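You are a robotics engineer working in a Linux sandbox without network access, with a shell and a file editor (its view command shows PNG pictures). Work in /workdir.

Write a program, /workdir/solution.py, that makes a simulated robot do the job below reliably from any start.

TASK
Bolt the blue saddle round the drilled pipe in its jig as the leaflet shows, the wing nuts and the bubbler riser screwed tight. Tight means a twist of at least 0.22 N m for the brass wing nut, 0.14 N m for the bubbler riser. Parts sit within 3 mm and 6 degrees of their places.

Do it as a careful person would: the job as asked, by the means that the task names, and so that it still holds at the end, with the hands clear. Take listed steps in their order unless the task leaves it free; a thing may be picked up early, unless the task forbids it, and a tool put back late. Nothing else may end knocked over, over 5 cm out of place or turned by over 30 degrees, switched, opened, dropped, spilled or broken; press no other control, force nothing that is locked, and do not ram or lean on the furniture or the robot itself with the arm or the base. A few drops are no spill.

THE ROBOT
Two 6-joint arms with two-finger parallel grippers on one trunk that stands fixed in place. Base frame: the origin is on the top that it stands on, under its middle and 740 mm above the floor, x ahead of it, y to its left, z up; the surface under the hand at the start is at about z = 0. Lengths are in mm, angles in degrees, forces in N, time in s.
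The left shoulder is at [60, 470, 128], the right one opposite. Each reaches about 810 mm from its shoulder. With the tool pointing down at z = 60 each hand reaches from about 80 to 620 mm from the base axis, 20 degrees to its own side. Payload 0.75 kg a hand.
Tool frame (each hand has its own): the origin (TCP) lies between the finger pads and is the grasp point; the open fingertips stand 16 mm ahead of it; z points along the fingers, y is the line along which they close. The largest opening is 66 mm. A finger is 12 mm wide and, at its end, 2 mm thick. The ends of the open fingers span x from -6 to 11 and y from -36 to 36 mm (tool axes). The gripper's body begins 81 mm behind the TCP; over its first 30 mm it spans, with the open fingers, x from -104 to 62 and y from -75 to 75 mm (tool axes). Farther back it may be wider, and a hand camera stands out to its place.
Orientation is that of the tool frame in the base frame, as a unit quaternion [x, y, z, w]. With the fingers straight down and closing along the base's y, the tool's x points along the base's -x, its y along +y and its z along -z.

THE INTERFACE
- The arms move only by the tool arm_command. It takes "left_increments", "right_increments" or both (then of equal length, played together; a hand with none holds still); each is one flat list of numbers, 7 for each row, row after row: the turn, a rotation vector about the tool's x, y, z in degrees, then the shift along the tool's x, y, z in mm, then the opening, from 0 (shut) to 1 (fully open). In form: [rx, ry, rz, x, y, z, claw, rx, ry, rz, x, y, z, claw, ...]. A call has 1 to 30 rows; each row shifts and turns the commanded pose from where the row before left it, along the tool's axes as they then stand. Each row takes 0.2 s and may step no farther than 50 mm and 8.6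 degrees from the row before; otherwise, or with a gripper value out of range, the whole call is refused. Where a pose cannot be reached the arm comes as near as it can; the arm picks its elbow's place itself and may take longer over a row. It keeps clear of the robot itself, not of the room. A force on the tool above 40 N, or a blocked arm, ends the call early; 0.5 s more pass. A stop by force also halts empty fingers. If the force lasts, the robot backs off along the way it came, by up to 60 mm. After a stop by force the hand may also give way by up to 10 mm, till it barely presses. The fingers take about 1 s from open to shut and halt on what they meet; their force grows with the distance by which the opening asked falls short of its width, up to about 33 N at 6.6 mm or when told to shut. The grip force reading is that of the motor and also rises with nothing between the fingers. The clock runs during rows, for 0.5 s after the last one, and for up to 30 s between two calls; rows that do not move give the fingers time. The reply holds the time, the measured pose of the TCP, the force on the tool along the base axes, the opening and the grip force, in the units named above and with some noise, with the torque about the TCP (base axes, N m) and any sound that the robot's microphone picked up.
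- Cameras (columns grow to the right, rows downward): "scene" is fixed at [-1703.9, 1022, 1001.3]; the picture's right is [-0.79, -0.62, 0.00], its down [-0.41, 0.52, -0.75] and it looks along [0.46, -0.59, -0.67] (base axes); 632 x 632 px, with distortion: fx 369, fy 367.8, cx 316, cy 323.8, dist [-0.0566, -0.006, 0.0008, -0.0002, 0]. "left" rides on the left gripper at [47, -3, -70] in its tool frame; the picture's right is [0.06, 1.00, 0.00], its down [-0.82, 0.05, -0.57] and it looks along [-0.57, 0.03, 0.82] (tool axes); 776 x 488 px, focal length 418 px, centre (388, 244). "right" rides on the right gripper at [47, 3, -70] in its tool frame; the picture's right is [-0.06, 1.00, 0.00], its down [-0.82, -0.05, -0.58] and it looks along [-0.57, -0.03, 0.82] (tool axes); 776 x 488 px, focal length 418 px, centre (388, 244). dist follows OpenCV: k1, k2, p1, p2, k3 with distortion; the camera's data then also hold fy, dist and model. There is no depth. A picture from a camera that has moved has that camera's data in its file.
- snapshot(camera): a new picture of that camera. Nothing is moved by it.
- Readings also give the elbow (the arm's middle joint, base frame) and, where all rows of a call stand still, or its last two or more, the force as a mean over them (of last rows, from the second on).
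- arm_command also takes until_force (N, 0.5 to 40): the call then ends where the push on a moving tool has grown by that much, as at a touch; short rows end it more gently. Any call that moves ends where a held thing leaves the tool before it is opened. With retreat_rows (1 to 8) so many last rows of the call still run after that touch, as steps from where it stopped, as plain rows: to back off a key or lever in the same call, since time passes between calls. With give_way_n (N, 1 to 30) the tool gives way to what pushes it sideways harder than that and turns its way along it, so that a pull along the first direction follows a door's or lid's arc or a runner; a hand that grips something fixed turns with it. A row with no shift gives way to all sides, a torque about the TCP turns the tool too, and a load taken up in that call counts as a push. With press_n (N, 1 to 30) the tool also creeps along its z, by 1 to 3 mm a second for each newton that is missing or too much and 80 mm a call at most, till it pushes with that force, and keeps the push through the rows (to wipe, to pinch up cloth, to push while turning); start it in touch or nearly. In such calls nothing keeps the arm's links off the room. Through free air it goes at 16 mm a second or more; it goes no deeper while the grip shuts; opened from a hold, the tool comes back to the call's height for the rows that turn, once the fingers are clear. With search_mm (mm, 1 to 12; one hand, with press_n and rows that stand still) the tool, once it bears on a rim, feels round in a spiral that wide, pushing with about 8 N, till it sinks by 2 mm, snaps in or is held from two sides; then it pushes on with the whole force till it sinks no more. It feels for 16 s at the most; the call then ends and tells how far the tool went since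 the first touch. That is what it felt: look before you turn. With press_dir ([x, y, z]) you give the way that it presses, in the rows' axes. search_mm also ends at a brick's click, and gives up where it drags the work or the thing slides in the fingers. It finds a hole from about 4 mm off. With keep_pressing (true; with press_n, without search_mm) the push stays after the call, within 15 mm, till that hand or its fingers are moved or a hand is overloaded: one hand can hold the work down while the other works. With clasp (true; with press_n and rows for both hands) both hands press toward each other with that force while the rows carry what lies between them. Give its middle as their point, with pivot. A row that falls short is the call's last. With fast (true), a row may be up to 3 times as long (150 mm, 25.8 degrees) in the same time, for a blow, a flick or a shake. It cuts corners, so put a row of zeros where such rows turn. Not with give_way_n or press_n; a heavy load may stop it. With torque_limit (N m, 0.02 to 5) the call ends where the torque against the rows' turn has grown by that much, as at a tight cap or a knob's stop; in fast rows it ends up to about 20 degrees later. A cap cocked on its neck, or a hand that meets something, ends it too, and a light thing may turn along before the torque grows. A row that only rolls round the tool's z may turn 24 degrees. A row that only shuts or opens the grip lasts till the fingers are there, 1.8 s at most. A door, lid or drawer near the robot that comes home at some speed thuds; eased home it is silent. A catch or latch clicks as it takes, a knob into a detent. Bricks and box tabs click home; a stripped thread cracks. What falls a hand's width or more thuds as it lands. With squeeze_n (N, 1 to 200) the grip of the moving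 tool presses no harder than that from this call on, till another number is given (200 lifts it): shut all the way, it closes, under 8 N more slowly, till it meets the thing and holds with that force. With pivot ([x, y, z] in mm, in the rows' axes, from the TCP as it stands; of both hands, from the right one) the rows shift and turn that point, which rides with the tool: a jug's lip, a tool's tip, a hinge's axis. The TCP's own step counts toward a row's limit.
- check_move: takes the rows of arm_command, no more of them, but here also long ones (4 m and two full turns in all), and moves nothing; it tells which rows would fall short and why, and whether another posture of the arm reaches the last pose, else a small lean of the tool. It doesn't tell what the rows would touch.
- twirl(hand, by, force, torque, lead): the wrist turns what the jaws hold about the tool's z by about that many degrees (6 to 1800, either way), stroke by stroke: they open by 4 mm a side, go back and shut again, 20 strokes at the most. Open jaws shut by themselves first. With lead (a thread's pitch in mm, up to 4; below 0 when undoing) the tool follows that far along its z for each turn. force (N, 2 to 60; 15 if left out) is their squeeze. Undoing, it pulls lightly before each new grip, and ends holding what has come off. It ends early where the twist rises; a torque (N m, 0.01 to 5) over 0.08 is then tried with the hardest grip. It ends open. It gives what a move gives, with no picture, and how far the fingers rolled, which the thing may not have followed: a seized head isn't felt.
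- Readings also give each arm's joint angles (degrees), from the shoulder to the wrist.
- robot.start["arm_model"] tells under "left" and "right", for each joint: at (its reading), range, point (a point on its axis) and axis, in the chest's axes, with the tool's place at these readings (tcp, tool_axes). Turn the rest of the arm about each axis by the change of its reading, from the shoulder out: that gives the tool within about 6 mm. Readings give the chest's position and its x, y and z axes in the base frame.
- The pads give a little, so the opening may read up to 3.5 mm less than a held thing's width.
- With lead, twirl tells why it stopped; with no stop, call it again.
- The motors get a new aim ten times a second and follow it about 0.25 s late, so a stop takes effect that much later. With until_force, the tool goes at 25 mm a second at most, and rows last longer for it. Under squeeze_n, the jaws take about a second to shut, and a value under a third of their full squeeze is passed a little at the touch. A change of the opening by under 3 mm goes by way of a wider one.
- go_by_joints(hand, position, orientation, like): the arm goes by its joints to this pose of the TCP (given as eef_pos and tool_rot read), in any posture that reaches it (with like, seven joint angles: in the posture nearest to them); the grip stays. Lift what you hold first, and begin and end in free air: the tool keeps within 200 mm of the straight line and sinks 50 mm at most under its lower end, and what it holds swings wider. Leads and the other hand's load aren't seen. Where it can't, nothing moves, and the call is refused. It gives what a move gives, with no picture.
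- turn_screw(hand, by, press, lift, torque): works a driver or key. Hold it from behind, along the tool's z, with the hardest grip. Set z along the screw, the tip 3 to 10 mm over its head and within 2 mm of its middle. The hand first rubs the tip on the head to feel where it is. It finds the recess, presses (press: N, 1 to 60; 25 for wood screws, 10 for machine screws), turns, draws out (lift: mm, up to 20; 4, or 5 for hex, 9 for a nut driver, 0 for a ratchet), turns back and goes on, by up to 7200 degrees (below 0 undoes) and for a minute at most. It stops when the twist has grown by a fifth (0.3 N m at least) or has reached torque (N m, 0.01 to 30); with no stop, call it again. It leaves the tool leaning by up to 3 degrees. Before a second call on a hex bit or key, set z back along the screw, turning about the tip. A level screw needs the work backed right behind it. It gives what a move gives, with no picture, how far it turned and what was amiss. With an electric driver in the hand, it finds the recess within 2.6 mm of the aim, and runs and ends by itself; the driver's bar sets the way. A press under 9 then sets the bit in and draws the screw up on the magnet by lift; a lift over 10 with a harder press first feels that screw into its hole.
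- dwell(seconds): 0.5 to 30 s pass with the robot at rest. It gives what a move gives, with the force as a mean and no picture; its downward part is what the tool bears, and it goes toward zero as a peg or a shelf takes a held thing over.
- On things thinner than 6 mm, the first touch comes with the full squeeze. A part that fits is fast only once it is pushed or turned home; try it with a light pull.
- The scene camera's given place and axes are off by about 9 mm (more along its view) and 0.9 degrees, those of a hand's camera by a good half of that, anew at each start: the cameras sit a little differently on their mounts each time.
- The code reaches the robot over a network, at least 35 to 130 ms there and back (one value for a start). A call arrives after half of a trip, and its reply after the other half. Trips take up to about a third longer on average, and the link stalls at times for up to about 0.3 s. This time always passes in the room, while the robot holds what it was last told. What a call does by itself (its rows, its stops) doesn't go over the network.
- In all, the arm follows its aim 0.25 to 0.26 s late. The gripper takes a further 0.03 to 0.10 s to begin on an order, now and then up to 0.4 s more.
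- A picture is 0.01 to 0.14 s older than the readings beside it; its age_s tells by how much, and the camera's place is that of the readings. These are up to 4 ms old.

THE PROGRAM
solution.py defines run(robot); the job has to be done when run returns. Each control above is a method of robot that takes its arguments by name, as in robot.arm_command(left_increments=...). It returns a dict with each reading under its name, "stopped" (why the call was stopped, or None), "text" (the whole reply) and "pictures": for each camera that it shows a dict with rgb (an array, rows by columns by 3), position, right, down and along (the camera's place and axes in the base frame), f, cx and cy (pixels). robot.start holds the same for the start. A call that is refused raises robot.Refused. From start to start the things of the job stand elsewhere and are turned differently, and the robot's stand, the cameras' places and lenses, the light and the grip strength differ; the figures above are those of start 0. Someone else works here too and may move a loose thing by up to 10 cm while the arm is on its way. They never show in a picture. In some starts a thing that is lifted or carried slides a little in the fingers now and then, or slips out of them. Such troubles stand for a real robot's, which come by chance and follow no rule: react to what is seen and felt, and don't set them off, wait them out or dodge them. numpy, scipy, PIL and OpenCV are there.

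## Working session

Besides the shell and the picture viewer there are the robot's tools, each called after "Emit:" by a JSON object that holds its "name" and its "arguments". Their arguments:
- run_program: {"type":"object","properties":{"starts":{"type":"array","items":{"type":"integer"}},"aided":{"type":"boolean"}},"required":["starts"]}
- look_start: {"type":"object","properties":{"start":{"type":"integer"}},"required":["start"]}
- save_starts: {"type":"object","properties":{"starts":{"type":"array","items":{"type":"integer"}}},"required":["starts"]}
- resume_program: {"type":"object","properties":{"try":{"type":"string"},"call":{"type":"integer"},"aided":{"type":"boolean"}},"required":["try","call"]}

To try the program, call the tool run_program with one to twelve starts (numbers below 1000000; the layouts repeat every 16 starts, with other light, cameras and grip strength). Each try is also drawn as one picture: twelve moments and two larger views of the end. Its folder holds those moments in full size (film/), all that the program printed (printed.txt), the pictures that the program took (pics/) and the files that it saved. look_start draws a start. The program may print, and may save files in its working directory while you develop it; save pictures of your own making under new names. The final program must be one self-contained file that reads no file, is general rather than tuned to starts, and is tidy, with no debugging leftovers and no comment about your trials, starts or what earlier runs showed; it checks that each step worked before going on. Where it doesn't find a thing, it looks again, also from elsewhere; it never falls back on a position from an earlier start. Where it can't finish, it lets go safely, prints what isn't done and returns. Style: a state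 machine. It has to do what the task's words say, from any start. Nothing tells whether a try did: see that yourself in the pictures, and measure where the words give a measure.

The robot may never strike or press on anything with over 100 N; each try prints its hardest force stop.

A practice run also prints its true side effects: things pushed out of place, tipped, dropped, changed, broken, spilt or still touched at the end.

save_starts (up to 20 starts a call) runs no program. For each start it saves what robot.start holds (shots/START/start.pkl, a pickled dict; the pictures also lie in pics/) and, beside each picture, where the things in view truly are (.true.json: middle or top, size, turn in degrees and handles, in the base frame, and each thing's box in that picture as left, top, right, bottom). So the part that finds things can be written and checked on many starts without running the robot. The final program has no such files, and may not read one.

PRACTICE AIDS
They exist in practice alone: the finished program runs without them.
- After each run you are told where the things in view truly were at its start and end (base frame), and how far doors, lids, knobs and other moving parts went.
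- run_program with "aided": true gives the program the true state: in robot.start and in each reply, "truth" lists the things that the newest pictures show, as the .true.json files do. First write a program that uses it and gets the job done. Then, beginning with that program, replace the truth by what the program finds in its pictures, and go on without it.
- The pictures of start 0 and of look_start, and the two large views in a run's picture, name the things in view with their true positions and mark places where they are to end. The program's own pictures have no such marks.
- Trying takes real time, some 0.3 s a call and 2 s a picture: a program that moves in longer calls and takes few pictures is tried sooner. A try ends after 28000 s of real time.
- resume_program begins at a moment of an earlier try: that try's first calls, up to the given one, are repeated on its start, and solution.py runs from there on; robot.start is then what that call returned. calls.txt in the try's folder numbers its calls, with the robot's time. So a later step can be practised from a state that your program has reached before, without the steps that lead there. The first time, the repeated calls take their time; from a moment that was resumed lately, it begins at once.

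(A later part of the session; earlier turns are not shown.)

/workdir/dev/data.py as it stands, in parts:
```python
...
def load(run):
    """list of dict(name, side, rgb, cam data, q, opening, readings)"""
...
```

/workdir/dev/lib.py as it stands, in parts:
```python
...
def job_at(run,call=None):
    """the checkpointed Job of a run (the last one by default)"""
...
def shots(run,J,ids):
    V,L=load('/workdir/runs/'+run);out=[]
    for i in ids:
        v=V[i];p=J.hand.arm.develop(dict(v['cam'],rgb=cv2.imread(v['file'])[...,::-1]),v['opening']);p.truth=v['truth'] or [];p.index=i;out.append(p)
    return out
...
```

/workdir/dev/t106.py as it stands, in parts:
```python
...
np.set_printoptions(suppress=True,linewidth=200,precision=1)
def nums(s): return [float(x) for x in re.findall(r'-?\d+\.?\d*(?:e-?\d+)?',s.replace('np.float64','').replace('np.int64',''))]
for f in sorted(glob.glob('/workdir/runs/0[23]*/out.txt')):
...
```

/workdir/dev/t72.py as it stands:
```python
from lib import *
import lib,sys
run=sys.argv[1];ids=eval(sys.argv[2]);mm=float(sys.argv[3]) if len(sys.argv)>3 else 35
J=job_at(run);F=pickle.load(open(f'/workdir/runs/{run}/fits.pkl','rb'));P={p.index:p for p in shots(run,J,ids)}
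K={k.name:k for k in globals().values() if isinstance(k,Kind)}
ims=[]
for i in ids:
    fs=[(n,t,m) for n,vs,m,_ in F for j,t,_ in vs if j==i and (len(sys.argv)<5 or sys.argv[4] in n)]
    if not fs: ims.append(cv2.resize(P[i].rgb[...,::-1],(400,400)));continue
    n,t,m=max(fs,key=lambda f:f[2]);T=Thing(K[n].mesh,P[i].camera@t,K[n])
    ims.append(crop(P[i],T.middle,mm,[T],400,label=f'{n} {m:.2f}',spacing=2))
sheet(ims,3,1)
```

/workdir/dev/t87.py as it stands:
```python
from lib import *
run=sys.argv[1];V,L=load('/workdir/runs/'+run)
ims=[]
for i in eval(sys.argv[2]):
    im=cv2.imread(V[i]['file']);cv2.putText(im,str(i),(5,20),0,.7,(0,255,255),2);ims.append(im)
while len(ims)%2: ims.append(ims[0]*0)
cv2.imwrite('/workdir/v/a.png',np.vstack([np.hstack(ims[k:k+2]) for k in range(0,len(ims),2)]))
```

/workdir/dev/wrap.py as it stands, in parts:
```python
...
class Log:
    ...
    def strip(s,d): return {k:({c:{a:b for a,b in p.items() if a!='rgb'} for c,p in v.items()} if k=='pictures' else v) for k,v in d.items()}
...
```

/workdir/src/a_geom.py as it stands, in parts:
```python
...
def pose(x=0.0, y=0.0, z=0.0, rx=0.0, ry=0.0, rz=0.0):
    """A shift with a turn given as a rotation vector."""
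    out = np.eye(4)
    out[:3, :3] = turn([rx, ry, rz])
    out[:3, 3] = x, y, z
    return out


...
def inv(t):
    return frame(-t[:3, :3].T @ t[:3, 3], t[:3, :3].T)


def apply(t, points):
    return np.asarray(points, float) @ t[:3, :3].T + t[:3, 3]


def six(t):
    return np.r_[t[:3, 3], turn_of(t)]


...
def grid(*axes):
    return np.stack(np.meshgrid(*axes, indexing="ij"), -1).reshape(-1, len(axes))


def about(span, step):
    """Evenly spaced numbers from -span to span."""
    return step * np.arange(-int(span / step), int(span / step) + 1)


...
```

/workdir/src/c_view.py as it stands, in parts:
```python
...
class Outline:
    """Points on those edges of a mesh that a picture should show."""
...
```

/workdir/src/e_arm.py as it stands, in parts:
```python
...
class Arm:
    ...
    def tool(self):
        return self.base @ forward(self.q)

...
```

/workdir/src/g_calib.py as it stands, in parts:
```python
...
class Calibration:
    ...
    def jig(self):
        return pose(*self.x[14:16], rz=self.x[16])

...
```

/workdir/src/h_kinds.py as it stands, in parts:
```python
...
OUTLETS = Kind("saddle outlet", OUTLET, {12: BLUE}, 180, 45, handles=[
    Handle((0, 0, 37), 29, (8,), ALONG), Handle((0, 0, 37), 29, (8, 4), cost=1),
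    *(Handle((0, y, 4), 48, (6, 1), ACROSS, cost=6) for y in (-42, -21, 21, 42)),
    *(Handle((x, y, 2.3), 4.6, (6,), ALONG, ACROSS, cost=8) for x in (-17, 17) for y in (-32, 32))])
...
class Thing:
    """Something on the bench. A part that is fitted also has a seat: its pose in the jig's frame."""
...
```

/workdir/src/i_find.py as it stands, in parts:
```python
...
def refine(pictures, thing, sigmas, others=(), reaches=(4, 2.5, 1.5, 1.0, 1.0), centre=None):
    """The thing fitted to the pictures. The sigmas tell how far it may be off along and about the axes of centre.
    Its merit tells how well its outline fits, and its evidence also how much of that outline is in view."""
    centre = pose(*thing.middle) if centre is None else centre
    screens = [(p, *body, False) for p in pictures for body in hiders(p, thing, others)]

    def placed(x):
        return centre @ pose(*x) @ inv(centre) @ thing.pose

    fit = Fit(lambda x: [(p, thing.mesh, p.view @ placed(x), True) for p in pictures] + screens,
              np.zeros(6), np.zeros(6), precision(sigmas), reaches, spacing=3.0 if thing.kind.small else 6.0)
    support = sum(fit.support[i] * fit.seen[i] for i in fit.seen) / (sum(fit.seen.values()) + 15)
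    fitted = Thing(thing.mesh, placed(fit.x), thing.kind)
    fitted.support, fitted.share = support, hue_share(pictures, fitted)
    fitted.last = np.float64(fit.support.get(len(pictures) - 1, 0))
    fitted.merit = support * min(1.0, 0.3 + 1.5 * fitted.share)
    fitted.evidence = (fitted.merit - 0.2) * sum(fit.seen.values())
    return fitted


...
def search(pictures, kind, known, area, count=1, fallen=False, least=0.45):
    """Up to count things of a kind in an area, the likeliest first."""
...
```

```bash
cd /workdir; awk '/@ call 565 shot 134/,0' runs/037_start1045/out.txt | sed 's/np.float64//g; s/np.int64//g; s/array//g; s/  */ /g' | cut -c1-210 | tail -32; echo ------; awk '/^>> fit grommet 418/,/call 432 shot/' runs/037_start1045/out.txt | sed 's/np.float64//g; s/np.int64//g; s/array//g; s/  */ /g' | cut -c1-210 | grep -v '^>>\|^=='
```

```text
 pick 16 True 0.77 0.79 [-0.17 -0.01 0.59 -0.26 -0.11 0.36]
 pick 2 True 0.8 0.83 [ 0.15 0.1 0.26 -0.04 0.04 0.01]
 arrived [ 2.01 0.74 8.91 0.37 -0.25 -0.05]
TROUBLE the fingers do not get round the wing nut
>> recover wing nut 869.2
>> choose wing nut 873.0
== choose wing nut @ call 674 shot 159
>> review wing nut 873.0
>> check washer 873.0
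 seated washer 0.0 0.0 [ 0. -0. -0. 0. 0. 0.] [ -40.78 -0.17 50.93 1.95 3.04 -150.35] [([259.0, -190.0, 54.0], 124.0, 3, [52.0, 55.0]), ([339.0, -190.0, 58.0], 60.0, 3, [56.0, 60.0])]
 seated washer 0.79 0.86 [ 0.06 -0.09 0.53 -7.48 -6.82 150.77] [-40.72 -0.25 51.46 1.69 -4.61 0.61] [([259.0, -190.0, 54.0], 124.0, 3, [52.0, 55.0]), ([339.0, -190.0, 58.0], 60.0, 3, [56.0, 60.0])]
 seated bolt 0.0 0.0 [ 0. 0. -0. -0. 0. -0.] [-39.99 0.12 34.98 -0.06 -0.66 0.21] [([260.0, -190.0, 51.0], 30.0, 0, [35.0, 66.0])]
 seated bolt 0.0 0.0 [-0. 0. 0. -0. 0. -0.] [39.95 0.13 35. 0.04 0.09 3.56] [([260.0, -190.0, 51.0], 30.0, 0, [35.0, 66.0])]
 seated saddle outlet 0.71 0.71 [ 3.92 0.29 2.41 -1.12 -7.08 0.73] [ 3.12 0.91 51.05 -5.16 -5.19 90.62] [([298.0, -190.0, 72.0], 90.0, 3, [47.0, 97.0])]
>> choose washer 883.0
== choose wing nut @ call 681 shot 162
>> fetch wing nut 883.0
 grip wing nut inf None
 grip wing nut 6.6 (([ 0., 0., 19.]), ([ 2.5, 0. , 12. ]), ((-90), (12), (0), (0)))
 pick 16 True 0.77 0.8 [-0.25 -0.39 -0.65 0.06 0.31 -0.05]
 pick 2 True 0.78 0.81 [ 0.1 0.12 0.21 0.22 -0.2 -0.03]
 arrived [-0.2 0.15 0.79 -0.39 0.09 -0.17]
 settled [-0.2 0.15 0.79 -0.39 0.09 -0.17]
 shut 33.3 29.3 [-0.3 0.05 0.49 -0.37 0.1 0.06]
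 load 0.8 33.3 [-0.03 -0.05 0.06 0.09 -0.13 -0.22]
>> set_down wing nut 899.0
 rest [ 316.8 -510.67 0. -0. 0. 90.17] 1.7075472925031877e-06
 load 0.82 33.3 [-0.02 0.02 -0.1 -0.05 -0.11 0.02]
>> choose wing nut 913.1
== choose wing nut @ call 698 shot 166
>> give_up wing nut 913.1
Not done: wing nut, wing nut, bubbler riser - the fingers do not get round the wing nut
------
 slid? 0.47 0.67 123 235 [ -2.64 0.18 -7.02 -0.37 -17.73 0.44]
 load 0.67 12.9 [ -2.64 0.18 -7.02 -0.37 -17.73 0.44]
 seated pipe 0.89 0.89 [-0.26 0. 0.56 0.11 -0. 0.07] [ 0.88 1.02 47.39 -2.62 -2.66 90.06] [([301.0, -189.0, 48.0], -90.0, 3, [30.0, 65.0])]
 load 0.59 12.9 [-0.01 0.06 0.32 -0.02 0.13 -0.01]
 gate 8.5 (0, 0) [0. 0.] jig 0.8256470652151077 [-0.08 0.13 10.78 -0.01 0.13 0.17]
 at [ 0.45 -0.23 5.7 -0.5 0.43 0.11] [-0.5, -0.9, 0.9]
 load 0.59 12.9 [ 0.03 -0.02 -0.06 -0.07 0.06 -0.47]
 gate 2.5 (0, 0) [0. 0.] jig 0.869414937316084 [ 0.59 0.05 4.79 0.04 -0.01 -0.44]
 at [ 0.2 -0.33 0.2 -0.47 0.53 -0.37] [-0.3, -1.3, 1.8]
 load 0.59 12.9 [-0.04 -0.02 0.03 -0.05 -0.06 -0.37]
 seated grommet 0.7 0.7 [-0.14 -0.55 0.23 0.61 1.41 0.05] [-0.23 0.46 56.03 0.59 1.41 -0.05] [([300.0, -189.0, 67.0], -95.0, 2, [56.0, 78.0])]
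 seated bolt 0.0 0.0 [ 0. 0. -0. -0. -0. 0.] [-39.61 0.14 34.96 -0.28 0.23 0.93] [([260.0, -190.0, 51.0], 30.0, 0, [35.0, 66.0]), ([340.0, -190.0, 51.0], -150.0, 0, [35.0, 66.0])]
 seated bolt 0.84 0.89 [-0.03 -0.08 -0.03 0.33 -0.31 0.35] [39.88 0.04 34.95 0.09 -0.22 2.45] [([260.0, -190.0, 51.0], 30.0, 0, [35.0, 66.0]), ([340.0, -190.0, 51.0], -150.0, 0, [35.0, 66.0])]
 ink 0.046 0.001 68
 roll 3.9493377459844794 1.0218699102634332 [([301.0, -189.0, 48.0], -90.0, 3, [30.0, 65.0])]
 along 0.9211705648715593
TROUBLE the pipe does not lie true
 seated grommet 0.0 0.0 [0. 0. 0. 0. 0. 0.] [ 0. 0.92 55.8 0. 0. 0. ] [([299.0, -190.0, 67.0], -95.0, 1, [56.0, 78.0])]
 seated grommet 0.78 0.78 [ -1.4 -2.4 17.83 -40.91 171.86 15.34] [ -1.38 -1.49 73.63 -42.29 171.53 15.34] [([299.0, -190.0, 67.0], -95.0, 1, [56.0, 78.0])]
TROUBLE the grommet sits badly
 seated pipe 0.94 0.94 [ 0.59 -0. -1.11 -0.37 0. 0.19] [ 0.59 0.92 46.49 -0.29 0.29 90.27] [([301.0, -190.0, 48.0], -90.0, 7, [29.0, 66.0])]
 seated bolt 0.66 0.73 [ 0.2 -0.08 -0.02 0.25 -0.06 -0.9 ] [-39.41 0.06 34.94 -0.03 0.17 0.02] [([260.0, -190.0, 51.0], 30.0, 0, [35.0, 66.0]), ([340.0, -190.0, 51.0], -150.0, 0, [35.0, 66.0])]
 seated bolt 0.69 0.69 [ 0.19 0.01 0.01 -0.12 0.55 0.38] [40.07 0.05 34.96 -0.02 0.32 2.83] [([260.0, -190.0, 51.0], 30.0, 0, [35.0, 66.0]), ([340.0, -190.0, 51.0], -150.0, 0, [35.0, 66.0])]
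 ink 0.055 0.002 68
 roll -6.725903546829684 0.9216159811121258 [([301.0, -190.0, 48.0], -90.0, 7, [29.0, 66.0])]
 along 1.7582274627886534
TROUBLE the pipe does not lie true
 seated pipe 0.85 0.85 [ 0.04 -0. -0.59 -0.34 0. 0.31] [ 0.04 1.76 47.01 -0.27 0.27 90.59] [([300.0, -189.0, 48.0], -89.0, 1, [31.0, 65.0])]
 seated bolt 0.0 0.0 [-0. 0. -0. -0. 0. -0.] [-39.41 0.06 34.94 -0.03 0.17 0.02] [([260.0, -190.0, 51.0], 30.0, 0, [35.0, 66.0])]
 seated bolt 0.0 0.0 [ 0. 0. 0. 0. -0. -0.] [40.07 0.05 34.96 -0.02 0.32 2.83] [([260.0, -190.0, 51.0], 30.0, 0, [35.0, 66.0])]
 ink 0.062 0.001 68
 roll -1.184377581928068 1.757583793433696 [([300.0, -189.0, 48.0], -89.0, 1, [31.0, 65.0])]
 along 1.013708157224265
TROUBLE the pipe does not lie true
 seated pipe 0.85 0.85 [-0.1 -0. -0.35 -0.24 -0. -0.33] [-0.1 1.01 47.25 -0.19 0.19 90.26] [([300.0, -190.0, 48.0], -90.0, 0, [31.0, 65.0])]
 seated bolt 0.0 0.0 [-0. 0. -0. 0. -0. -0.] [-39.41 0.06 34.94 -0.03 0.17 0.02] [([260.0, -190.0, 51.0], 30.0, 0, [35.0, 66.0])]
 seated bolt 0.0 0.0 [0. 0. 0. 0. 0. 0.] [40.07 0.05 34.96 -0.02 0.32 2.83] [([260.0, -190.0, 51.0], 30.0, 0, [35.0, 66.0])]
 ink 0.07 0.001 68
 roll -0.21572828639046548 1.0120557893495175 [([300.0, -190.0, 48.0], -90.0, 0, [31.0, 65.0])]
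 grip grommet inf None
 grip grommet 46.0 (([0. , 0. , 9.6]), ([ 2.5, 0. , 10.5]), ((283.93826704767656), (-132.0), (0.0), (0.0)))
 pick 16 True 0.43 0.45 [ 1.79 1.44 0.99 -8.01 3.12 0.31]
 pick 2 True 0.55 0.58 [ 0.43 0.57 0.52 -1.81 3.68 1.77]
 arrived [-0.3 1.22 1.78 -0.02 0.12 -0.32]
 settled [-0. 0.52 0.58 -0.43 0.44 -0.28]
 shut 21.0 29.2 [ 1.09 -0.38 1.8 -0.55 0.2 -0.36]
 slid? 0.32 0.46 46 90 [-0.02 -0.17 -0.15 0.35 12.61 1.72]
 load 0.46 20.5 [-0.02 -0.17 -0.15 0.35 12.61 1.72]
 rest [ 317.8 -500.96 14.3 112.34 17.82 -19.44] 112.84707234037039
 slid? 0.35 0.58 51 117 [-1.06 0.45 -1.58 -0.09 7.84 1.27]
 load 0.58 20.5 [-1.06 0.45 -1.58 -0.09 7.84 1.27]
 rest [ 318.01 -501.02 14.44 113.13 16.5 -20.02] 113.36319550765703
```

```bash
cd /workdir/dev; python3 t72.py 037_start1040 '[79,80,81,82,83,88]' 75 outlet; cat t71.py | head -30
```

```text
from lib import *
import lib,sys
run=sys.argv[1];a,b=int(sys.argv[2]),int(sys.argv[3])
V,L=load('/workdir/runs/'+run)
for i in range(a,b):
    n,kw,r=L[i]
    if n=='snapshot': print(i,'snap');continue
    k={x:y for x,y in kw.items() if x not in('right_increments','like','hand','orientation')}
    rows=np.reshape(kw.get('right_increments',[]),(-1,7))
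    print(i,n,len(rows),{x:(np.round(y,1) if x=="position" else y) for x,y in k.items()},r['time_s'],r['right_eef_pos'],r['right_joint angles'],r['right_wrist_force'],r['right_opening'],[l[:200] for l in r['text'].split('\n') if not l.startswith(('left_','right_','chest','time'))] if len(sys.argv)>4 else '')
    if len(sys.argv)>5: print(rows)
```

View /workdir/v/a.png

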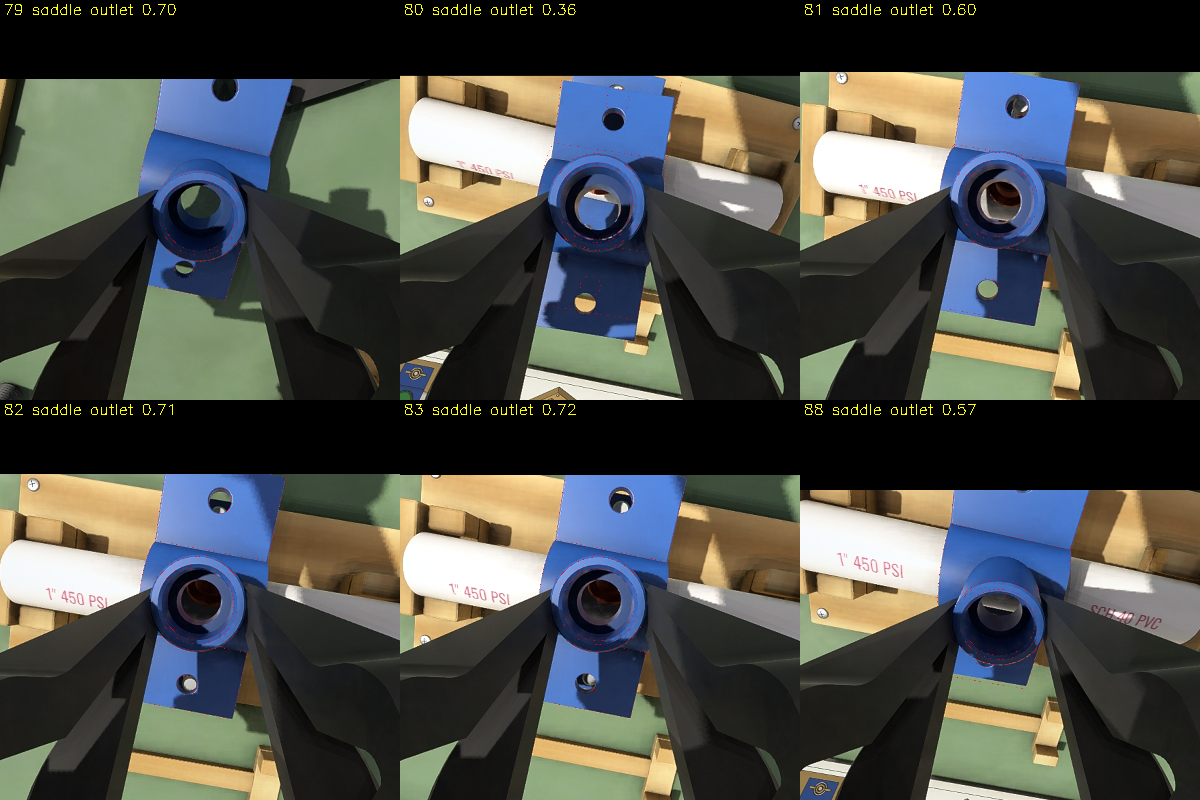

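```bash
cd /workdir/dev; cat > t124.py <<'EOF'
from lib import *
import lib,sys
run=sys.argv[1];ids=eval(sys.argv[2]);name=sys.argv[3]
J=job_at(run);F=pickle.load(open(f'/workdir/runs/{run}/fits.pkl','rb'));P={p.index:p for p in shots(run,J,ids)}
K={k.name:k for k in globals().values() if isinstance(k,Kind)}
for i in ids:
    fs=[(n,t,m) for n,vs,m,_ in F for j,t,_ in vs if j==i and name in n]
    T=[{k:v for k,v in t.items() if k in('centre','tilt','z_range','name','yaw','turn')} for t in P[i].truth if name in t['name']]
    for n,t,m in fs:
        pl=inv(J.hand.jig.pose)@P[i].camera@t
        print(i,round(m,2),pl[:3,3],'up',np.degrees(pl[:2,2]),'mid',apply(pl,K[n].middle))
    print('    truth',[t for t in P[i].truth if name in t['name']][:1] if i==ids[0] else T)
EOF
python3 t124.py 037_start1040 '[79,80,81,82,83,84,85,86,87,88]' outlet | cut -c1-420; python3 t71.py 037_start1040 296 330 1 | cut -c1-260
```

```text
79 0.7 [ -88.17 -258.84   29.69] up [ 0.19 -0.05] mid [ -88.09 -258.86   51.69]
    truth [{'name': 'saddle outlet', 'centre': [212.0, -449.0, 52.0], 'size': [48.0, 106.0, 44.0], 'yaw': 105.0, 'tilt': 0, 'foot_top_z': [30.0, 74.0]}]
80 0.16 [ 0.31  2.78 91.77] up [-1.86 -2.49] mid [ -0.4    1.83 113.73]
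80 0.32 [ 3.28  1.95 84.3 ] up [-6.41 -1.04] mid [  0.82   1.55 106.16]
80 0.34 [17.2   6.13 84.34] up [-23.21  -6.29] mid [  8.28   3.71 104.31]
80 0.36 [ 3.92  3.8  90.56] up [-11.38  -4.8 ] mid [ -0.45   1.95 112.04]
    truth [{'name': 'saddle outlet', 'centre': [302.0, -188.0, 115.0], 'yaw': 95.0, 'tilt': 21}]
81 0.6 [ 3.47 -1.74 75.08] up [-3.34  1.31] mid [ 2.18 -1.24 97.03]
    truth [{'name': 'saddle outlet', 'centre': [302.0, -191.0, 98.0], 'yaw': 89.0, 'tilt': 4}]
82 0.71 [-2.25 -0.71 69.05] up [3.42 0.28] mid [-0.94 -0.6  91.01]
    truth [{'name': 'saddle outlet', 'centre': [299.0, -191.0, 92.0], 'yaw': 89.0, 'tilt': 3}]
83 0.72 [-0.43 -0.86 70.59] up [0.39 1.25] mid [-0.28 -0.38 92.59]
    truth [{'name': 'saddle outlet', 'centre': [300.0, -190.0, 93.0], 'yaw': 89.0, 'tilt': 1}]
84 0.71 [ 1.03  0.79 71.62] up [3.76 0.61] mid [ 2.47  1.03 93.57]
    truth [{'name': 'saddle outlet', 'centre': [302.0, -189.0, 94.0], 'yaw': 90.0, 'tilt': 4}]
85 0.72 [-0.63  1.01 69.97] up [-0.12  0.32] mid [-0.68  1.13 91.97]
    truth [{'name': 'saddle outlet', 'centre': [299.0, -189.0, 93.0], 'yaw': 90.0, 'tilt': 0}]
86 0.74 [-1.17  0.66 70.06] up [4.66 1.04] mid [ 0.62  1.06 91.99]
    truth [{'name': 'saddle outlet', 'centre': [301.0, -189.0, 93.0], 'yaw': 90.0, 'tilt': 5}]
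87 0.77 [ 0.45  2.44 70.68] up [0.45 0.01] mid [ 0.62  2.45 92.68]
    truth [{'name': 'saddle outlet', 'centre': [300.0, -187.0, 93.0], 'yaw': 90.0, 'tilt': 0}]
88 0.57 [-1.29 -1.   71.36] up [6.89 2.16] mid [ 1.36 -0.17 93.18]
    truth [{'name': 'saddle outlet', 'centre': [301.0, -190.0, 93.0], 'yaw': 90.0, 'tilt': 9}]Traceback (most recent call last):
  File "/workdir/dev/t71.py", line 10, in <module>
    print(i,n,len(rows),{x:(np.round(y,1) if x=="position" else y) for x,y in k.items()},r['time_s'],r['right_eef_pos'],r['right_joint angles'],r['right_wrist_force'],r['right_opening'],[l[:200] for l in r['text'].split('\n') if not l.startswith(('left_','right_','chest','time'))] if len(sys.argv)>4 else '')
                                                                                         ~^^^^^^^^^^
KeyError: 'time_s'
```

```bash
cd /workdir/dev; cat > t125.py <<'EOF'
from lib import *
import lib,sys
run=sys.argv[1];ids=eval(sys.argv[2]);names=sys.argv[3].split(',')
V,L=load('/workdir/runs/'+run)
for i in ids:
    print(i,[(t['name'].split()[-1],t['centre'],t['yaw'],t['tilt'],t['foot_top_z']) for t in V[i]['truth'] or [] if any(n in t['name'] for n in names)])
EOF
python3 t125.py 037_start1040 'range(72,94)' 'grommet,drilled,bolt' | sed 's/\.0//g'; python3 t87.py 037_start1040 '[74,75,76,81]'
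```

```text
72 [('pipe', [299, -189, 48], 90, 4, [30, 66]), ('grommet', [298, -190, 67], -42, 0, [57, 78]), ('bolt', [260, -190, 51], 150, 0, [35, 66])]
73 [('pipe', [299, -189, 48], 90, 3, [30, 66]), ('grommet', [298, -190, 67], -42, 8, [54, 80]), ('bolt', [260, -190, 51], 150, 0, [35, 66]), ('bolt', [340, -190, 51], -29, 0, [35, 66])]
74 [('pipe', [299, -189, 48], 90, 3, [30, 66]), ('grommet', [298, -190, 67], -42, 8, [54, 80]), ('bolt', [260, -190, 51], 150, 0, [35, 66]), ('bolt', [340, -190, 51], -29, 0, [35, 66])]
75 [('pipe', [299, -189, 48], 90, 3, [30, 66]), ('grommet', [298, -190, 67], -42, 8, [54, 80]), ('bolt', [260, -190, 51], 150, 0, [35, 66]), ('bolt', [340, -190, 51], -29, 0, [35, 66])]
76 [('pipe', [299, -189, 48], 90, 3, [30, 66])]
77 [('pipe', [299, -189, 48], 90, 3, [30, 66])]
78 [('pipe', [299, -189, 48], 90, 3, [30, 66])]
79 [('pipe', [299, -189, 48], 90, 3, [30, 66])]
80 [('pipe', [299, -189, 48], 90, 3, [30, 66]), ('grommet', [298, -190, 67], -42, 8, [54, 80]), ('bolt', [260, -190, 51], 150, 0, [35, 66]), ('bolt', [340, -190, 51], -29, 0, [35, 66])]
81 [('pipe', [299, -189, 48], 90, 9, [29, 67]), ('grommet', [295, -189, 67], -44, 18, [52, 81]), ('bolt', [260, -190, 51], 150, 0, [35, 66])]
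82 [('pipe', [300, -189, 48], 90, 22, [26, 70]), ('grommet', [291, -188, 66], -50, 39, [48, 83]), ('bolt', [261, -190, 51], 150, 0, [35, 66]), ('bolt', [340, -190, 51], -31, 0, [35, 66])]
83 [('pipe', [301, -189, 48], 90, 20, [27, 69]), ('grommet', [293, -188, 66], -50, 42, [48, 84]), ('bolt', [261, -190, 51], 150, 0, [35, 66]), ('bolt', [340, -190, 51], -31, 0, [35, 66])]
84 [('pipe', [301, -188, 48], 90, 21, [26, 70]), ('grommet', [292, -188, 66], -46, 36, [48, 83]), ('bolt', [261, -190, 51], 150, 0, [35, 66]), ('bolt', [340, -190, 51], -31, 0, [35, 66])]
85 [('pipe', [301, -188, 48], 90, 30, [25, 71]), ('grommet', [291, -188, 64], -46, 36, [46, 82]), ('bolt', [261, -190, 51], 150, 0, [35, 66]), ('bolt', [340, -190, 51], -30, 0, [35, 66])]
86 [('pipe', [301, -189, 48], 90, 32, [25, 71]), ('grommet', [290, -188, 64], -49, 39, [46, 82]), ('bolt', [261, -190, 51], 150, 0, [35, 66]), ('bolt', [340, -190, 51], -30, 0, [35, 66])]
87 [('pipe', [301, -188, 48], 90, 33, [25, 71]), ('bolt', [261, -190, 51], 150, 0, [35, 66]), ('bolt', [340, -190, 51], -30, 0, [35, 66])]
88 [('pipe', [300, -190, 48], 90, 34, [25, 71]), ('bolt', [261, -190, 51], 150, 0, [35, 66])]
89 [('pipe', [301, -189, 48], 90, 43, [24, 72])]
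90 [('pipe', [301, -189, 48], 90, 43, [24, 72])]
91 [('pipe', [301, -189, 48], 90, 43, [24, 72]), ('grommet', [287, -189, 61], -53, 51, [43, 80]), ('bolt', [261, -190, 51], 150, 0, [35, 66]), ('bolt', [340, -190, 51], -30, 0, [35, 66])]
92 [('pipe', [301, -189, 48], 90, 43, [24, 72]), ('grommet', [287, -189, 61], -53, 51, [43, 80]), ('bolt', [261, -190, 51], 150, 0, [35, 66]), ('bolt', [340, -190, 51], -30, 0, [35, 66])]
93 [('pipe', [301, -189, 48], 90, 43, [24, 72]), ('grommet', [287, -189, 61], -53, 51, [43, 80]), ('bolt', [261, -190, 51], 150, 0, [35, 66]), ('bolt', [340, -190, 51], -30, 0, [35, 66])]
```

View /workdir/v/a.png

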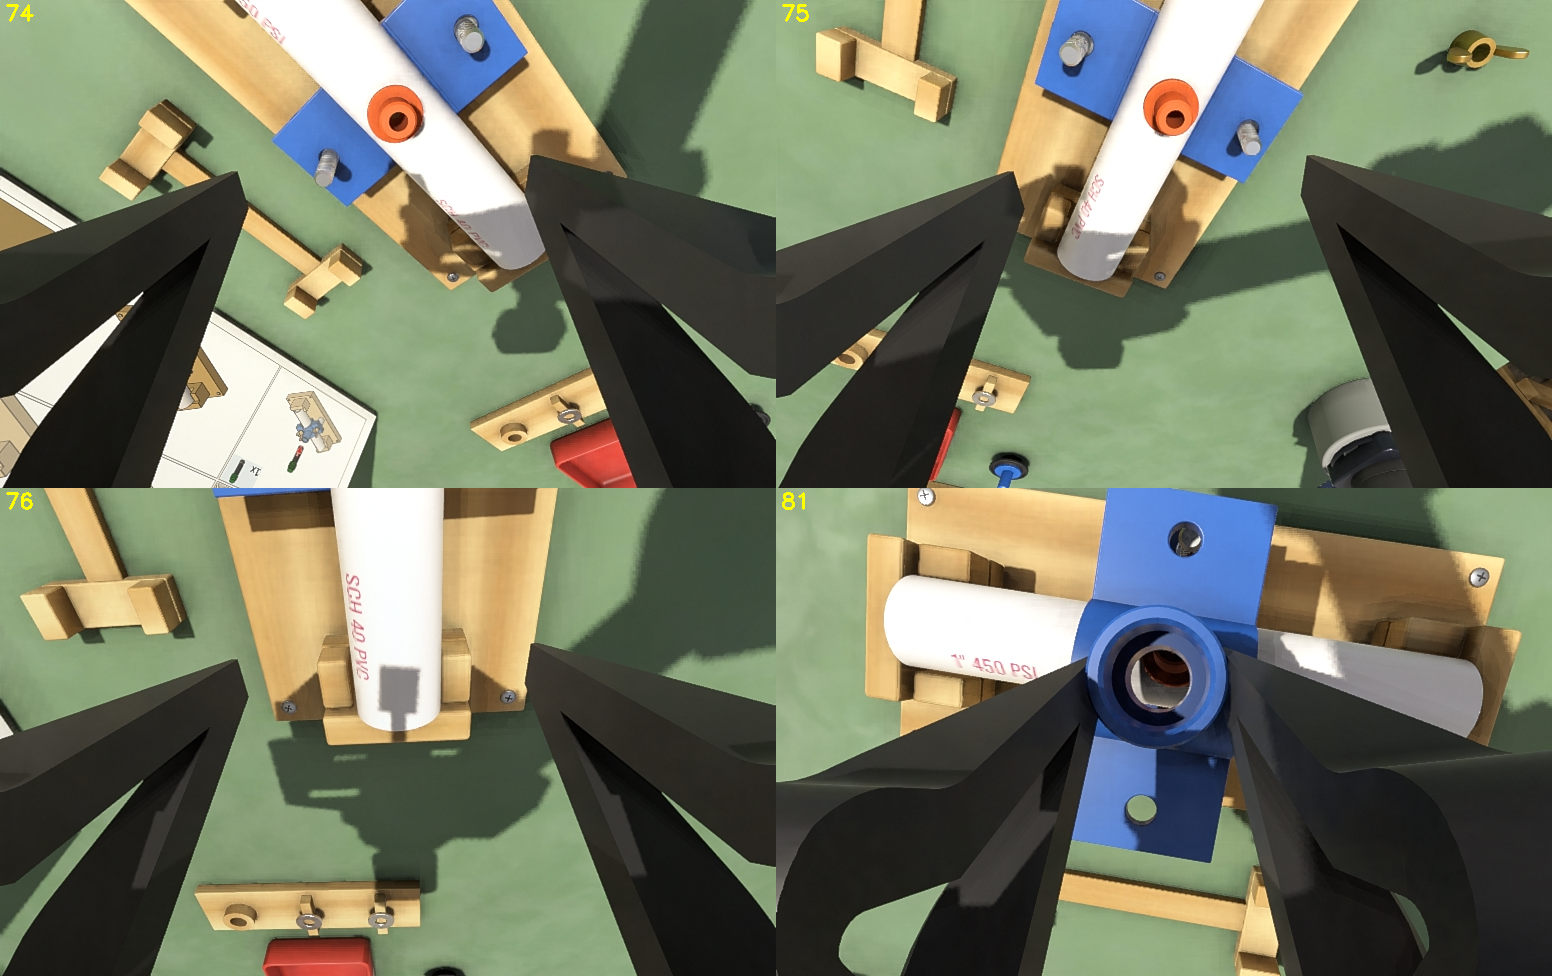

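```bash
cd /workdir/dev; cat > t126.py <<'EOF'
from lib import *
import lib,sys
run='037_start1040'
J=job_at(run,293);H=J.hand;F=pickle.load(open(f'/workdir/runs/{run}/fits.pkl','rb'))
p79,p=shots(run,J,[79,80])
t=[t for n,vs,m,_ in F for j,t,_ in vs if j==79 and 'outlet' in n][-1]
hold=H.arm.mount@t
kind=OUTLETS;padp=np.array([2.5,0,8]);pad=pose(*padp)
def fitted(hold,sig,reaches=(6,4,2.5,1.5,1,1)): return refine([p],Thing(kind.mesh,p.tool@hold,kind),sig,(),reaches,p.tool@pad)
def show(s,t):
    pl=inv(H.jig.pose)@t.pose;h=inv(p.tool)@t.pose
    print(s,round(t.merit,2),round(t.evidence),'up',np.degrees(pl[:2,2]),'mid',apply(pl,kind.middle),'move',six(inv(pad)@h@inv(hold)@pad))
to_camera=inv(H.arm.mount);shifts = grid(about(9, 0.7), [0], about(9, 0.7)) @ to_camera[:3, :3].T
for angle in about(42,6):
    swung = to_camera @ pad @ pose(ry=angle) @ inv(pad) @ hold
    o = Outline(p, kind.mesh, swung, spacing=6)
    slid, c = o.search([swung], shifts, 4)
    print(angle,round(c,2),round((c-.2)*o.weights.sum(),1),end=' | ')
    a=fitted(H.arm.mount@slid,(1.5,.3,1.5,1.5,4,5));show('slid',a)
    if -36<=angle<=-6:
        a=fitted(H.arm.mount@swung,(1.5,.3,1.5,1.5,4,5));show('          plain',a)
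        a=fitted(inv(p.tool)@a.pose,(1.5,.3,1.5,1.5,4,5));show('          again',a)
EOF
python3 t126.py; grep -n "stop" ../runs/037_start1040/calls.txt | cut -c1-250 | head; tail -12 ../runs/037_start1040/out.txt | cut -c1-200
```

```text
-42 0.34 41.5 | slid 0.24 78 up [-37.78  -9.83] mid [ 10.95   4.85 114.04] move [ -2.71   0.41   4.15   0.91 -43.23   0.24]
-36 0.32 36.7 | slid 0.24 82 up [-31.73  -8.32] mid [ 10.34   4.11 107.57] move [ -4.76  -0.19   9.07   0.91 -35.21  -0.22]
          plain 0.24 81 up [-33.88  -8.14] mid [  8.66   3.68 115.81] move [ -0.81   0.03   1.88   0.09 -37.75   2.66]
          again 0.24 65 up [-35.29  -8.03] mid [  8.88   3.89 115.54] move [ -0.83   0.29   2.42   0.35 -39.47   3.14]
-30 0.34 44.8 | slid 0.38 362 up [-28.57  -4.59] mid [  4.97   2.02 116.67] move [  1.88   0.04   0.65   4.21 -30.36  -0.64]
          plain 0.29 172 up [-29.58  -6.45] mid [  7.91   3.18 112.36] move [ -1.78  -0.08   4.43   2.26 -32.12  -0.18]
          again 0.31 209 up [-31.2   -4.82] mid [  8.62   3.13 110.92] move [ -2.5    0.23   5.96   4.91 -33.41  -0.7 ]
-24 0.37 57.2 | slid 0.34 263 up [-23.31  -6.34] mid [  8.44   3.79 104.19] move [ -5.65  -0.04  11.14   1.9  -25.2   -3.45]
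          plain 0.23 50 up [-21.47  -9.22] mid [  5.7    4.29 110.29] move [ -2.13   0.28   5.59  -3.01 -24.16  -0.69]
          again 0.3 208 up [-21.1   -9.24] mid [  5.93   4.18 108.1 ] move [ -2.87   0.07   7.63  -3.16 -23.78  -0.65]
-18 0.31 36.0 | slid 0.75 1145 up [-20.04  -3.81] mid [  2.33   1.78 114.68] move [  1.98   0.13   1.74   3.36 -20.98  -3.3 ]
          plain 0.4 421 up [-17.78  -3.34] mid [  3.94   2.   115.13] move [ -0.05  -0.14   0.64   3.24 -18.54  -3.68]
          again 0.4 413 up [-17.8   -3.33] mid [  3.93   1.99 115.12] move [ -0.04  -0.14   0.65   3.25 -18.56  -3.68]
-12 0.35 48.2 | slid 0.36 310 up [-11.38  -4.75] mid [ -0.38   2.   112.07] move [  1.92   0.23   3.87   0.09 -12.68  -4.85]
          plain 0.22 30 up [-10.92  -4.02] mid [  2.75   2.54 112.43] move [ -1.25   0.05   2.76   0.65 -12.    -4.82]
          again 0.24 69 up [-11.55  -4.28] mid [  3.56   2.2  111.02] move [ -2.05  -0.51   4.06   0.88 -12.7   -5.64]
-6 0.39 59.1 | slid 0.32 217 up [-6.39 -0.93] mid [  0.86   1.58 106.25] move [-1.9   0.03  8.81  1.22 -6.69 -1.26]
          plain 0.18 -31 up [-6.84 -4.61] mid [  1.48   2.7  113.13] move [-0.89  0.1   2.02 -1.26 -8.25 -4.84]
          again 0.21 10 up [-8.11 -4.46] mid [  2.29   2.43 111.05] move [-1.74 -0.24  3.99 -0.43 -9.44 -5.72]
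0 0.35 45.7 | slid 0.28 140 up [-4.59 -0.46] mid [  1.26   1.36 104.7 ] move [-3.03 -0.31 10.13  1.   -4.83 -0.7 ]
6 0.36 45.4 | slid 0.29 160 up [6.7  1.59] mid [ -6.9   -0.39 105.82] move [ 2.36 -0.06 10.43 -0.34  6.61  0.05]
12 0.38 46.7 | slid 0.27 124 up [11.52  3.42] mid [ -9.17  -1.08 108.69] move [ 3.95  0.04  8.15  0.26 11.81 -1.3 ]
18 0.37 41.1 | slid 0.29 129 up [18.02  6.18] mid [ -6.45  -0.91 108.68] move [-0.56 -0.35  7.8   0.94 19.09  0.84]
24 0.36 35.8 | slid 0.27 98 up [24.33  6.21] mid [-12.68  -2.1  111.07] move [ 4.46 -0.15  7.25 -0.78 25.66 -4.28]
30 0.34 30.2 | slid 0.27 93 up [29.16  7.91] mid [-12.02  -2.04 109.71] move [ 2.08 -0.21  8.94 -0.65 31.51 -3.64]
36 0.3 21.8 | slid 0.26 76 up [33.9   9.05] mid [-11.52  -1.57 109.24] move [-0.03  0.05  9.94 -0.99 37.45 -3.04]
42 0.25 10.8 | slid 0.28 98 up [37.1  10.01] mid [-11.25  -1.63 109.39] move [-1.22 -0.09 10.32 -0.98 41.8  -2.46]
  load 0.6 20.5 [-0.32  0.27 -2.29  0.16  0.26  1.61]
   ! 488 stopped in row 4 (right hand): the force on the tool passed its limit at 46 N (the readings are from after the stop); the commanded pose is now the measured one ["right joints allow a turn ab
TROUBLE the arm was stopped
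>> recover grommet 638.2
>> set_down grommet 640.6
  rest [ 413.7  -391.85   15.34   62.85  118.55  -74.3 ] 116.71265541735458
  slid? 0.12 0.49 -20 73 [-2.01 -0.11 -8.59 -0.49  1.    1.89]
  load 0.49 17.1 [-2.01 -0.11 -8.59 -0.49  1.    1.89]
TROUBLE the grommet can't be set down as it is held
>> give_up grommet 643.1
Not done: grommet, saddle outlet, washer, washer, wing nut, wing nut, bubbler riser - the grommet can't be set down as it is held
The part in the hand could not be set down with care: the grommet can't be set down as it is held
```

```bash
cd /workdir/dev; cat > t127.py <<'EOF'
import glob,re,collections,numpy as np
D=collections.defaultdict(list)
for f in glob.glob('/workdir/runs/03[4-9]_start*/out.txt')+glob.glob('/workdir/runs/04*_start*/out.txt'):
    k=None;prev=''
    for l in open(f):
        m=re.match(r'>> (\w+) (.*) [\d.]+$',l.strip())
        if m: k=m[2];st=m[1]
        m=re.match(r'\s+load ([\d.]+) ([\d.]+) \[(.*)\]',l)
        if m:
            g=np.array(m[3].split(),float);D[k].append(float(m[1]))
            if float(m[1])<0.45 or np.abs(g[3:]).max()>9: print(f.split('/')[3],st,k,m[1],g,prev.strip()[:26] if 'slid' in prev else '')
        prev=l
for k,v in D.items(): print(k,len(v),np.percentile(v,[0,2,10,50,90]).round(2))
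EOF
python3 t127.py | sed 's/  */ /g' | cut -c1-150
```

```text
037_start1047 fit saddle outlet 0.77 [-12.76 -0.05 -3.31 0.4 -22.74 -0.6 ] slid? 0.23 0.77 56 961 [-1
037_start1047 fit washer 0.43 [ 0.01 -0.01 -0.02 -0. 0.4 0.13] slid? 0.43 0.41 56 51 [ -2
036_start1027 fit bolt 0.4 [ 0.05 -0.33 0.06 0.62 0.22 0.05] slid? 0.4 0.46 35 45 [-0.5
036_start1027 fit washer 0.43 [-0.05 0.01 -0.54 -0.02 -1.3 0.12] slid? 0.43 0.44 64 66 [ 0
036_start1027 fit washer 0.42 [-0.06 -0. -0.02 -0.03 -0.74 0.08] slid? 0.42 0.42 59 62 [ 0.
036_start1027 fit washer 0.4 [-0. -0.03 -0.05 -0.13 1.22 -0.54] slid? 0.4 0.39 55 50 [-0.0
036_start1027 fit washer 0.4 [ 0.07 -0.02 -0.12 -0.38 -0.86 -1.04] slid? 0.4 0.39 55 53 [ 0.7
036_start1024 fit saddle outlet 0.71 [-1.185e+01 1.000e-01 -4.600e+00 -2.600e-01 -2.284e+01 1.000e-02] slid? 0.16 0.71 -63 1025 [
037_start1043 fetch washer 0.44 [-0.06 0.15 -0.1 0.13 -1.98 -0.11] slid? 0.44 0.46 73 80 [ -0
037_start1043 fit washer 0.31 [-0.01 0.02 -0.35 -0.09 0.45 -0.39] slid? 0.31 0.33 33 40 [-0.
037_start1043 fit washer 0.34 [-0.17 0.03 -0.09 -0.18 2.37 -0.58] slid? 0.34 0.33 43 41 [-0.
037_start1043 fit washer 0.32 [-0.14 -0.05 -0.39 0.05 0.26 0.42] slid? 0.32 0.31 36 34 [-0.
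037_start1043 fetch washer 0.43 [0.49 0.03 0.24 0.08 1.51 0.8 ] slid? 0.43 0.46 67 77 [ -0
037_start1043 fit washer 0.61 [ -1.24 -0.21 1.43 2.6 -32.96 7.44] slid? 0.46 0.61 76 120 [ -
037_start1040 fit saddle outlet 0.36 [ -5.88 1.11 1.43 0.05 -12.68 -4.84] slid? 0.16 0.36 -70 314 [ 
036_start1036 fetch saddle outlet 0.24 [ 2.48 -0.54 7.19 0.54 -5.45 -0.23] slid? 0.04 0.24 -374 109 [
037_start1045 fit grommet 0.67 [ -2.64 0.18 -7.02 -0.37 -17.73 0.44] slid? 0.47 0.67 123 235 [ 
037_start1045 fetch grommet 0.46 [-0.02 -0.17 -0.15 0.35 12.61 1.72] slid? 0.32 0.46 46 90 [-0.
037_start1045 fit grommet 0.7 [-2.370e+00 -1.200e-01 -1.920e+00 -1.000e-02 -1.706e+01 7.400e-01] slid? 0.35 0.7 99 331 [ -2
035_start1012 fit washer 0.44 [ 0.02 0.1 -0.4 0.11 -1.85 0.08] slid? 0.44 0.46 64 69 [ 0.
034_start70 fetch bolt 0.43 [-0.53 0.12 -0.05 -0.19 0.07 0.38] slid? 0.43 0.43 39 40 [-0.
034_start70 fit bolt 0.42 [ 1.32 -0.6 0.46 1.1 2.78 0.29] slid? 0.42 0.4 38 37 [ 3.2
037_start1042 fit bolt 0.41 [-0.85 0.24 -0.21 -0.53 -1.89 0.62] slid? 0.41 0.48 31 42 [-2.
037_start1042 fit washer 0.44 [ 0.16 0.02 -0.74 -0.02 -1.76 0.01] slid? 0.44 0.46 69 76 [ 0
037_start1042 fit washer 0.42 [ 0.01 -0.03 -0. 0.01 0.09 0.31] slid? 0.42 0.44 61 68 [ 0
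037_start1042 fit washer 0.42 [-0.01 0.03 -0.04 0.02 -0.45 -0.01] slid? 0.42 0.43 63 66 [ 0
037_start1042 fit washer 0.42 [ 0.01 -0.02 -0.49 0.03 -0.59 -0.04] slid? 0.42 0.47 63 76 [ -0
037_start1042 fit washer 0.42 [-0.07 -0.06 -0.04 -0.02 -0.51 -0.37] slid? 0.42 0.46 61 72 [ 0
037_start1042 fit washer 0.44 [-0.07 -0.03 -0.06 -0. 0.07 -0.32] slid? 0.44 0.43 66 64 [-0.
034_start74 fetch saddle outlet 0.72 [-10.39 0.22 -5.89 -1. -20.7 0.97] slid? 0.22 0.72 44 925 [-1
034_start74 fit washer 0.68 [-0.82 0.06 1.56 -0.61 13.25 0.86] slid? 0.48 0.68 78 126 [-0
034_start16 fit saddle outlet 0.44 [-11.21 -1.38 -4.23 2.22 -17.84 -0.91] slid? 0.16 0.44 -74 444 [-
034_start16 fit washer 0.43 [ 0.11 0.15 -0.27 0.04 -1.22 0.8 ] slid? 0.43 0.42 55 54 [ 0.
034_start16 fit washer 0.4 [ 0.13 0.07 -0.34 0.07 -1.15 0.33] slid? 0.4 0.4 45 47 [ 0.69
034_start16 fit washer 0.43 [-0.04 -0.04 0.01 0.02 0.66 0.37] slid? 0.43 0.42 51 51 [-0.
034_start75 fit bolt 0.44 [-0.18 -0.07 -0.14 0.19 -0.39 -0.51] slid? 0.44 0.42 41 45 [ 0.
034_start75 fit bolt 0.42 [ 0.22 0.06 -0.07 -0.2 0.55 0.35] slid? 0.42 0.46 40 45 [-0.
036_start1031 fit saddle outlet 0.75 [-13.79 0.05 -5.68 -0.06 -25.9 0.06] slid? 0.19 0.75 -18 1052 [
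bolt 208 [0.4 0.43 0.54 0.64 0.76]
lower saddle half 105 [0.61 0.71 0.74 0.82 0.89]
pipe 112 [0.65 0.69 0.82 0.91 0.94]
grommet 170 [0.46 0.5 0.54 0.62 0.7 ]
saddle outlet 132 [0.24 0.47 0.62 0.74 0.81]
washer 193 [0.31 0.4 0.44 0.69 0.84]
wing nut 149 [0.55 0.56 0.62 0.69 0.79]
bubbler riser 92 [0.55 0.58 0.62 0.7 0.79]
```

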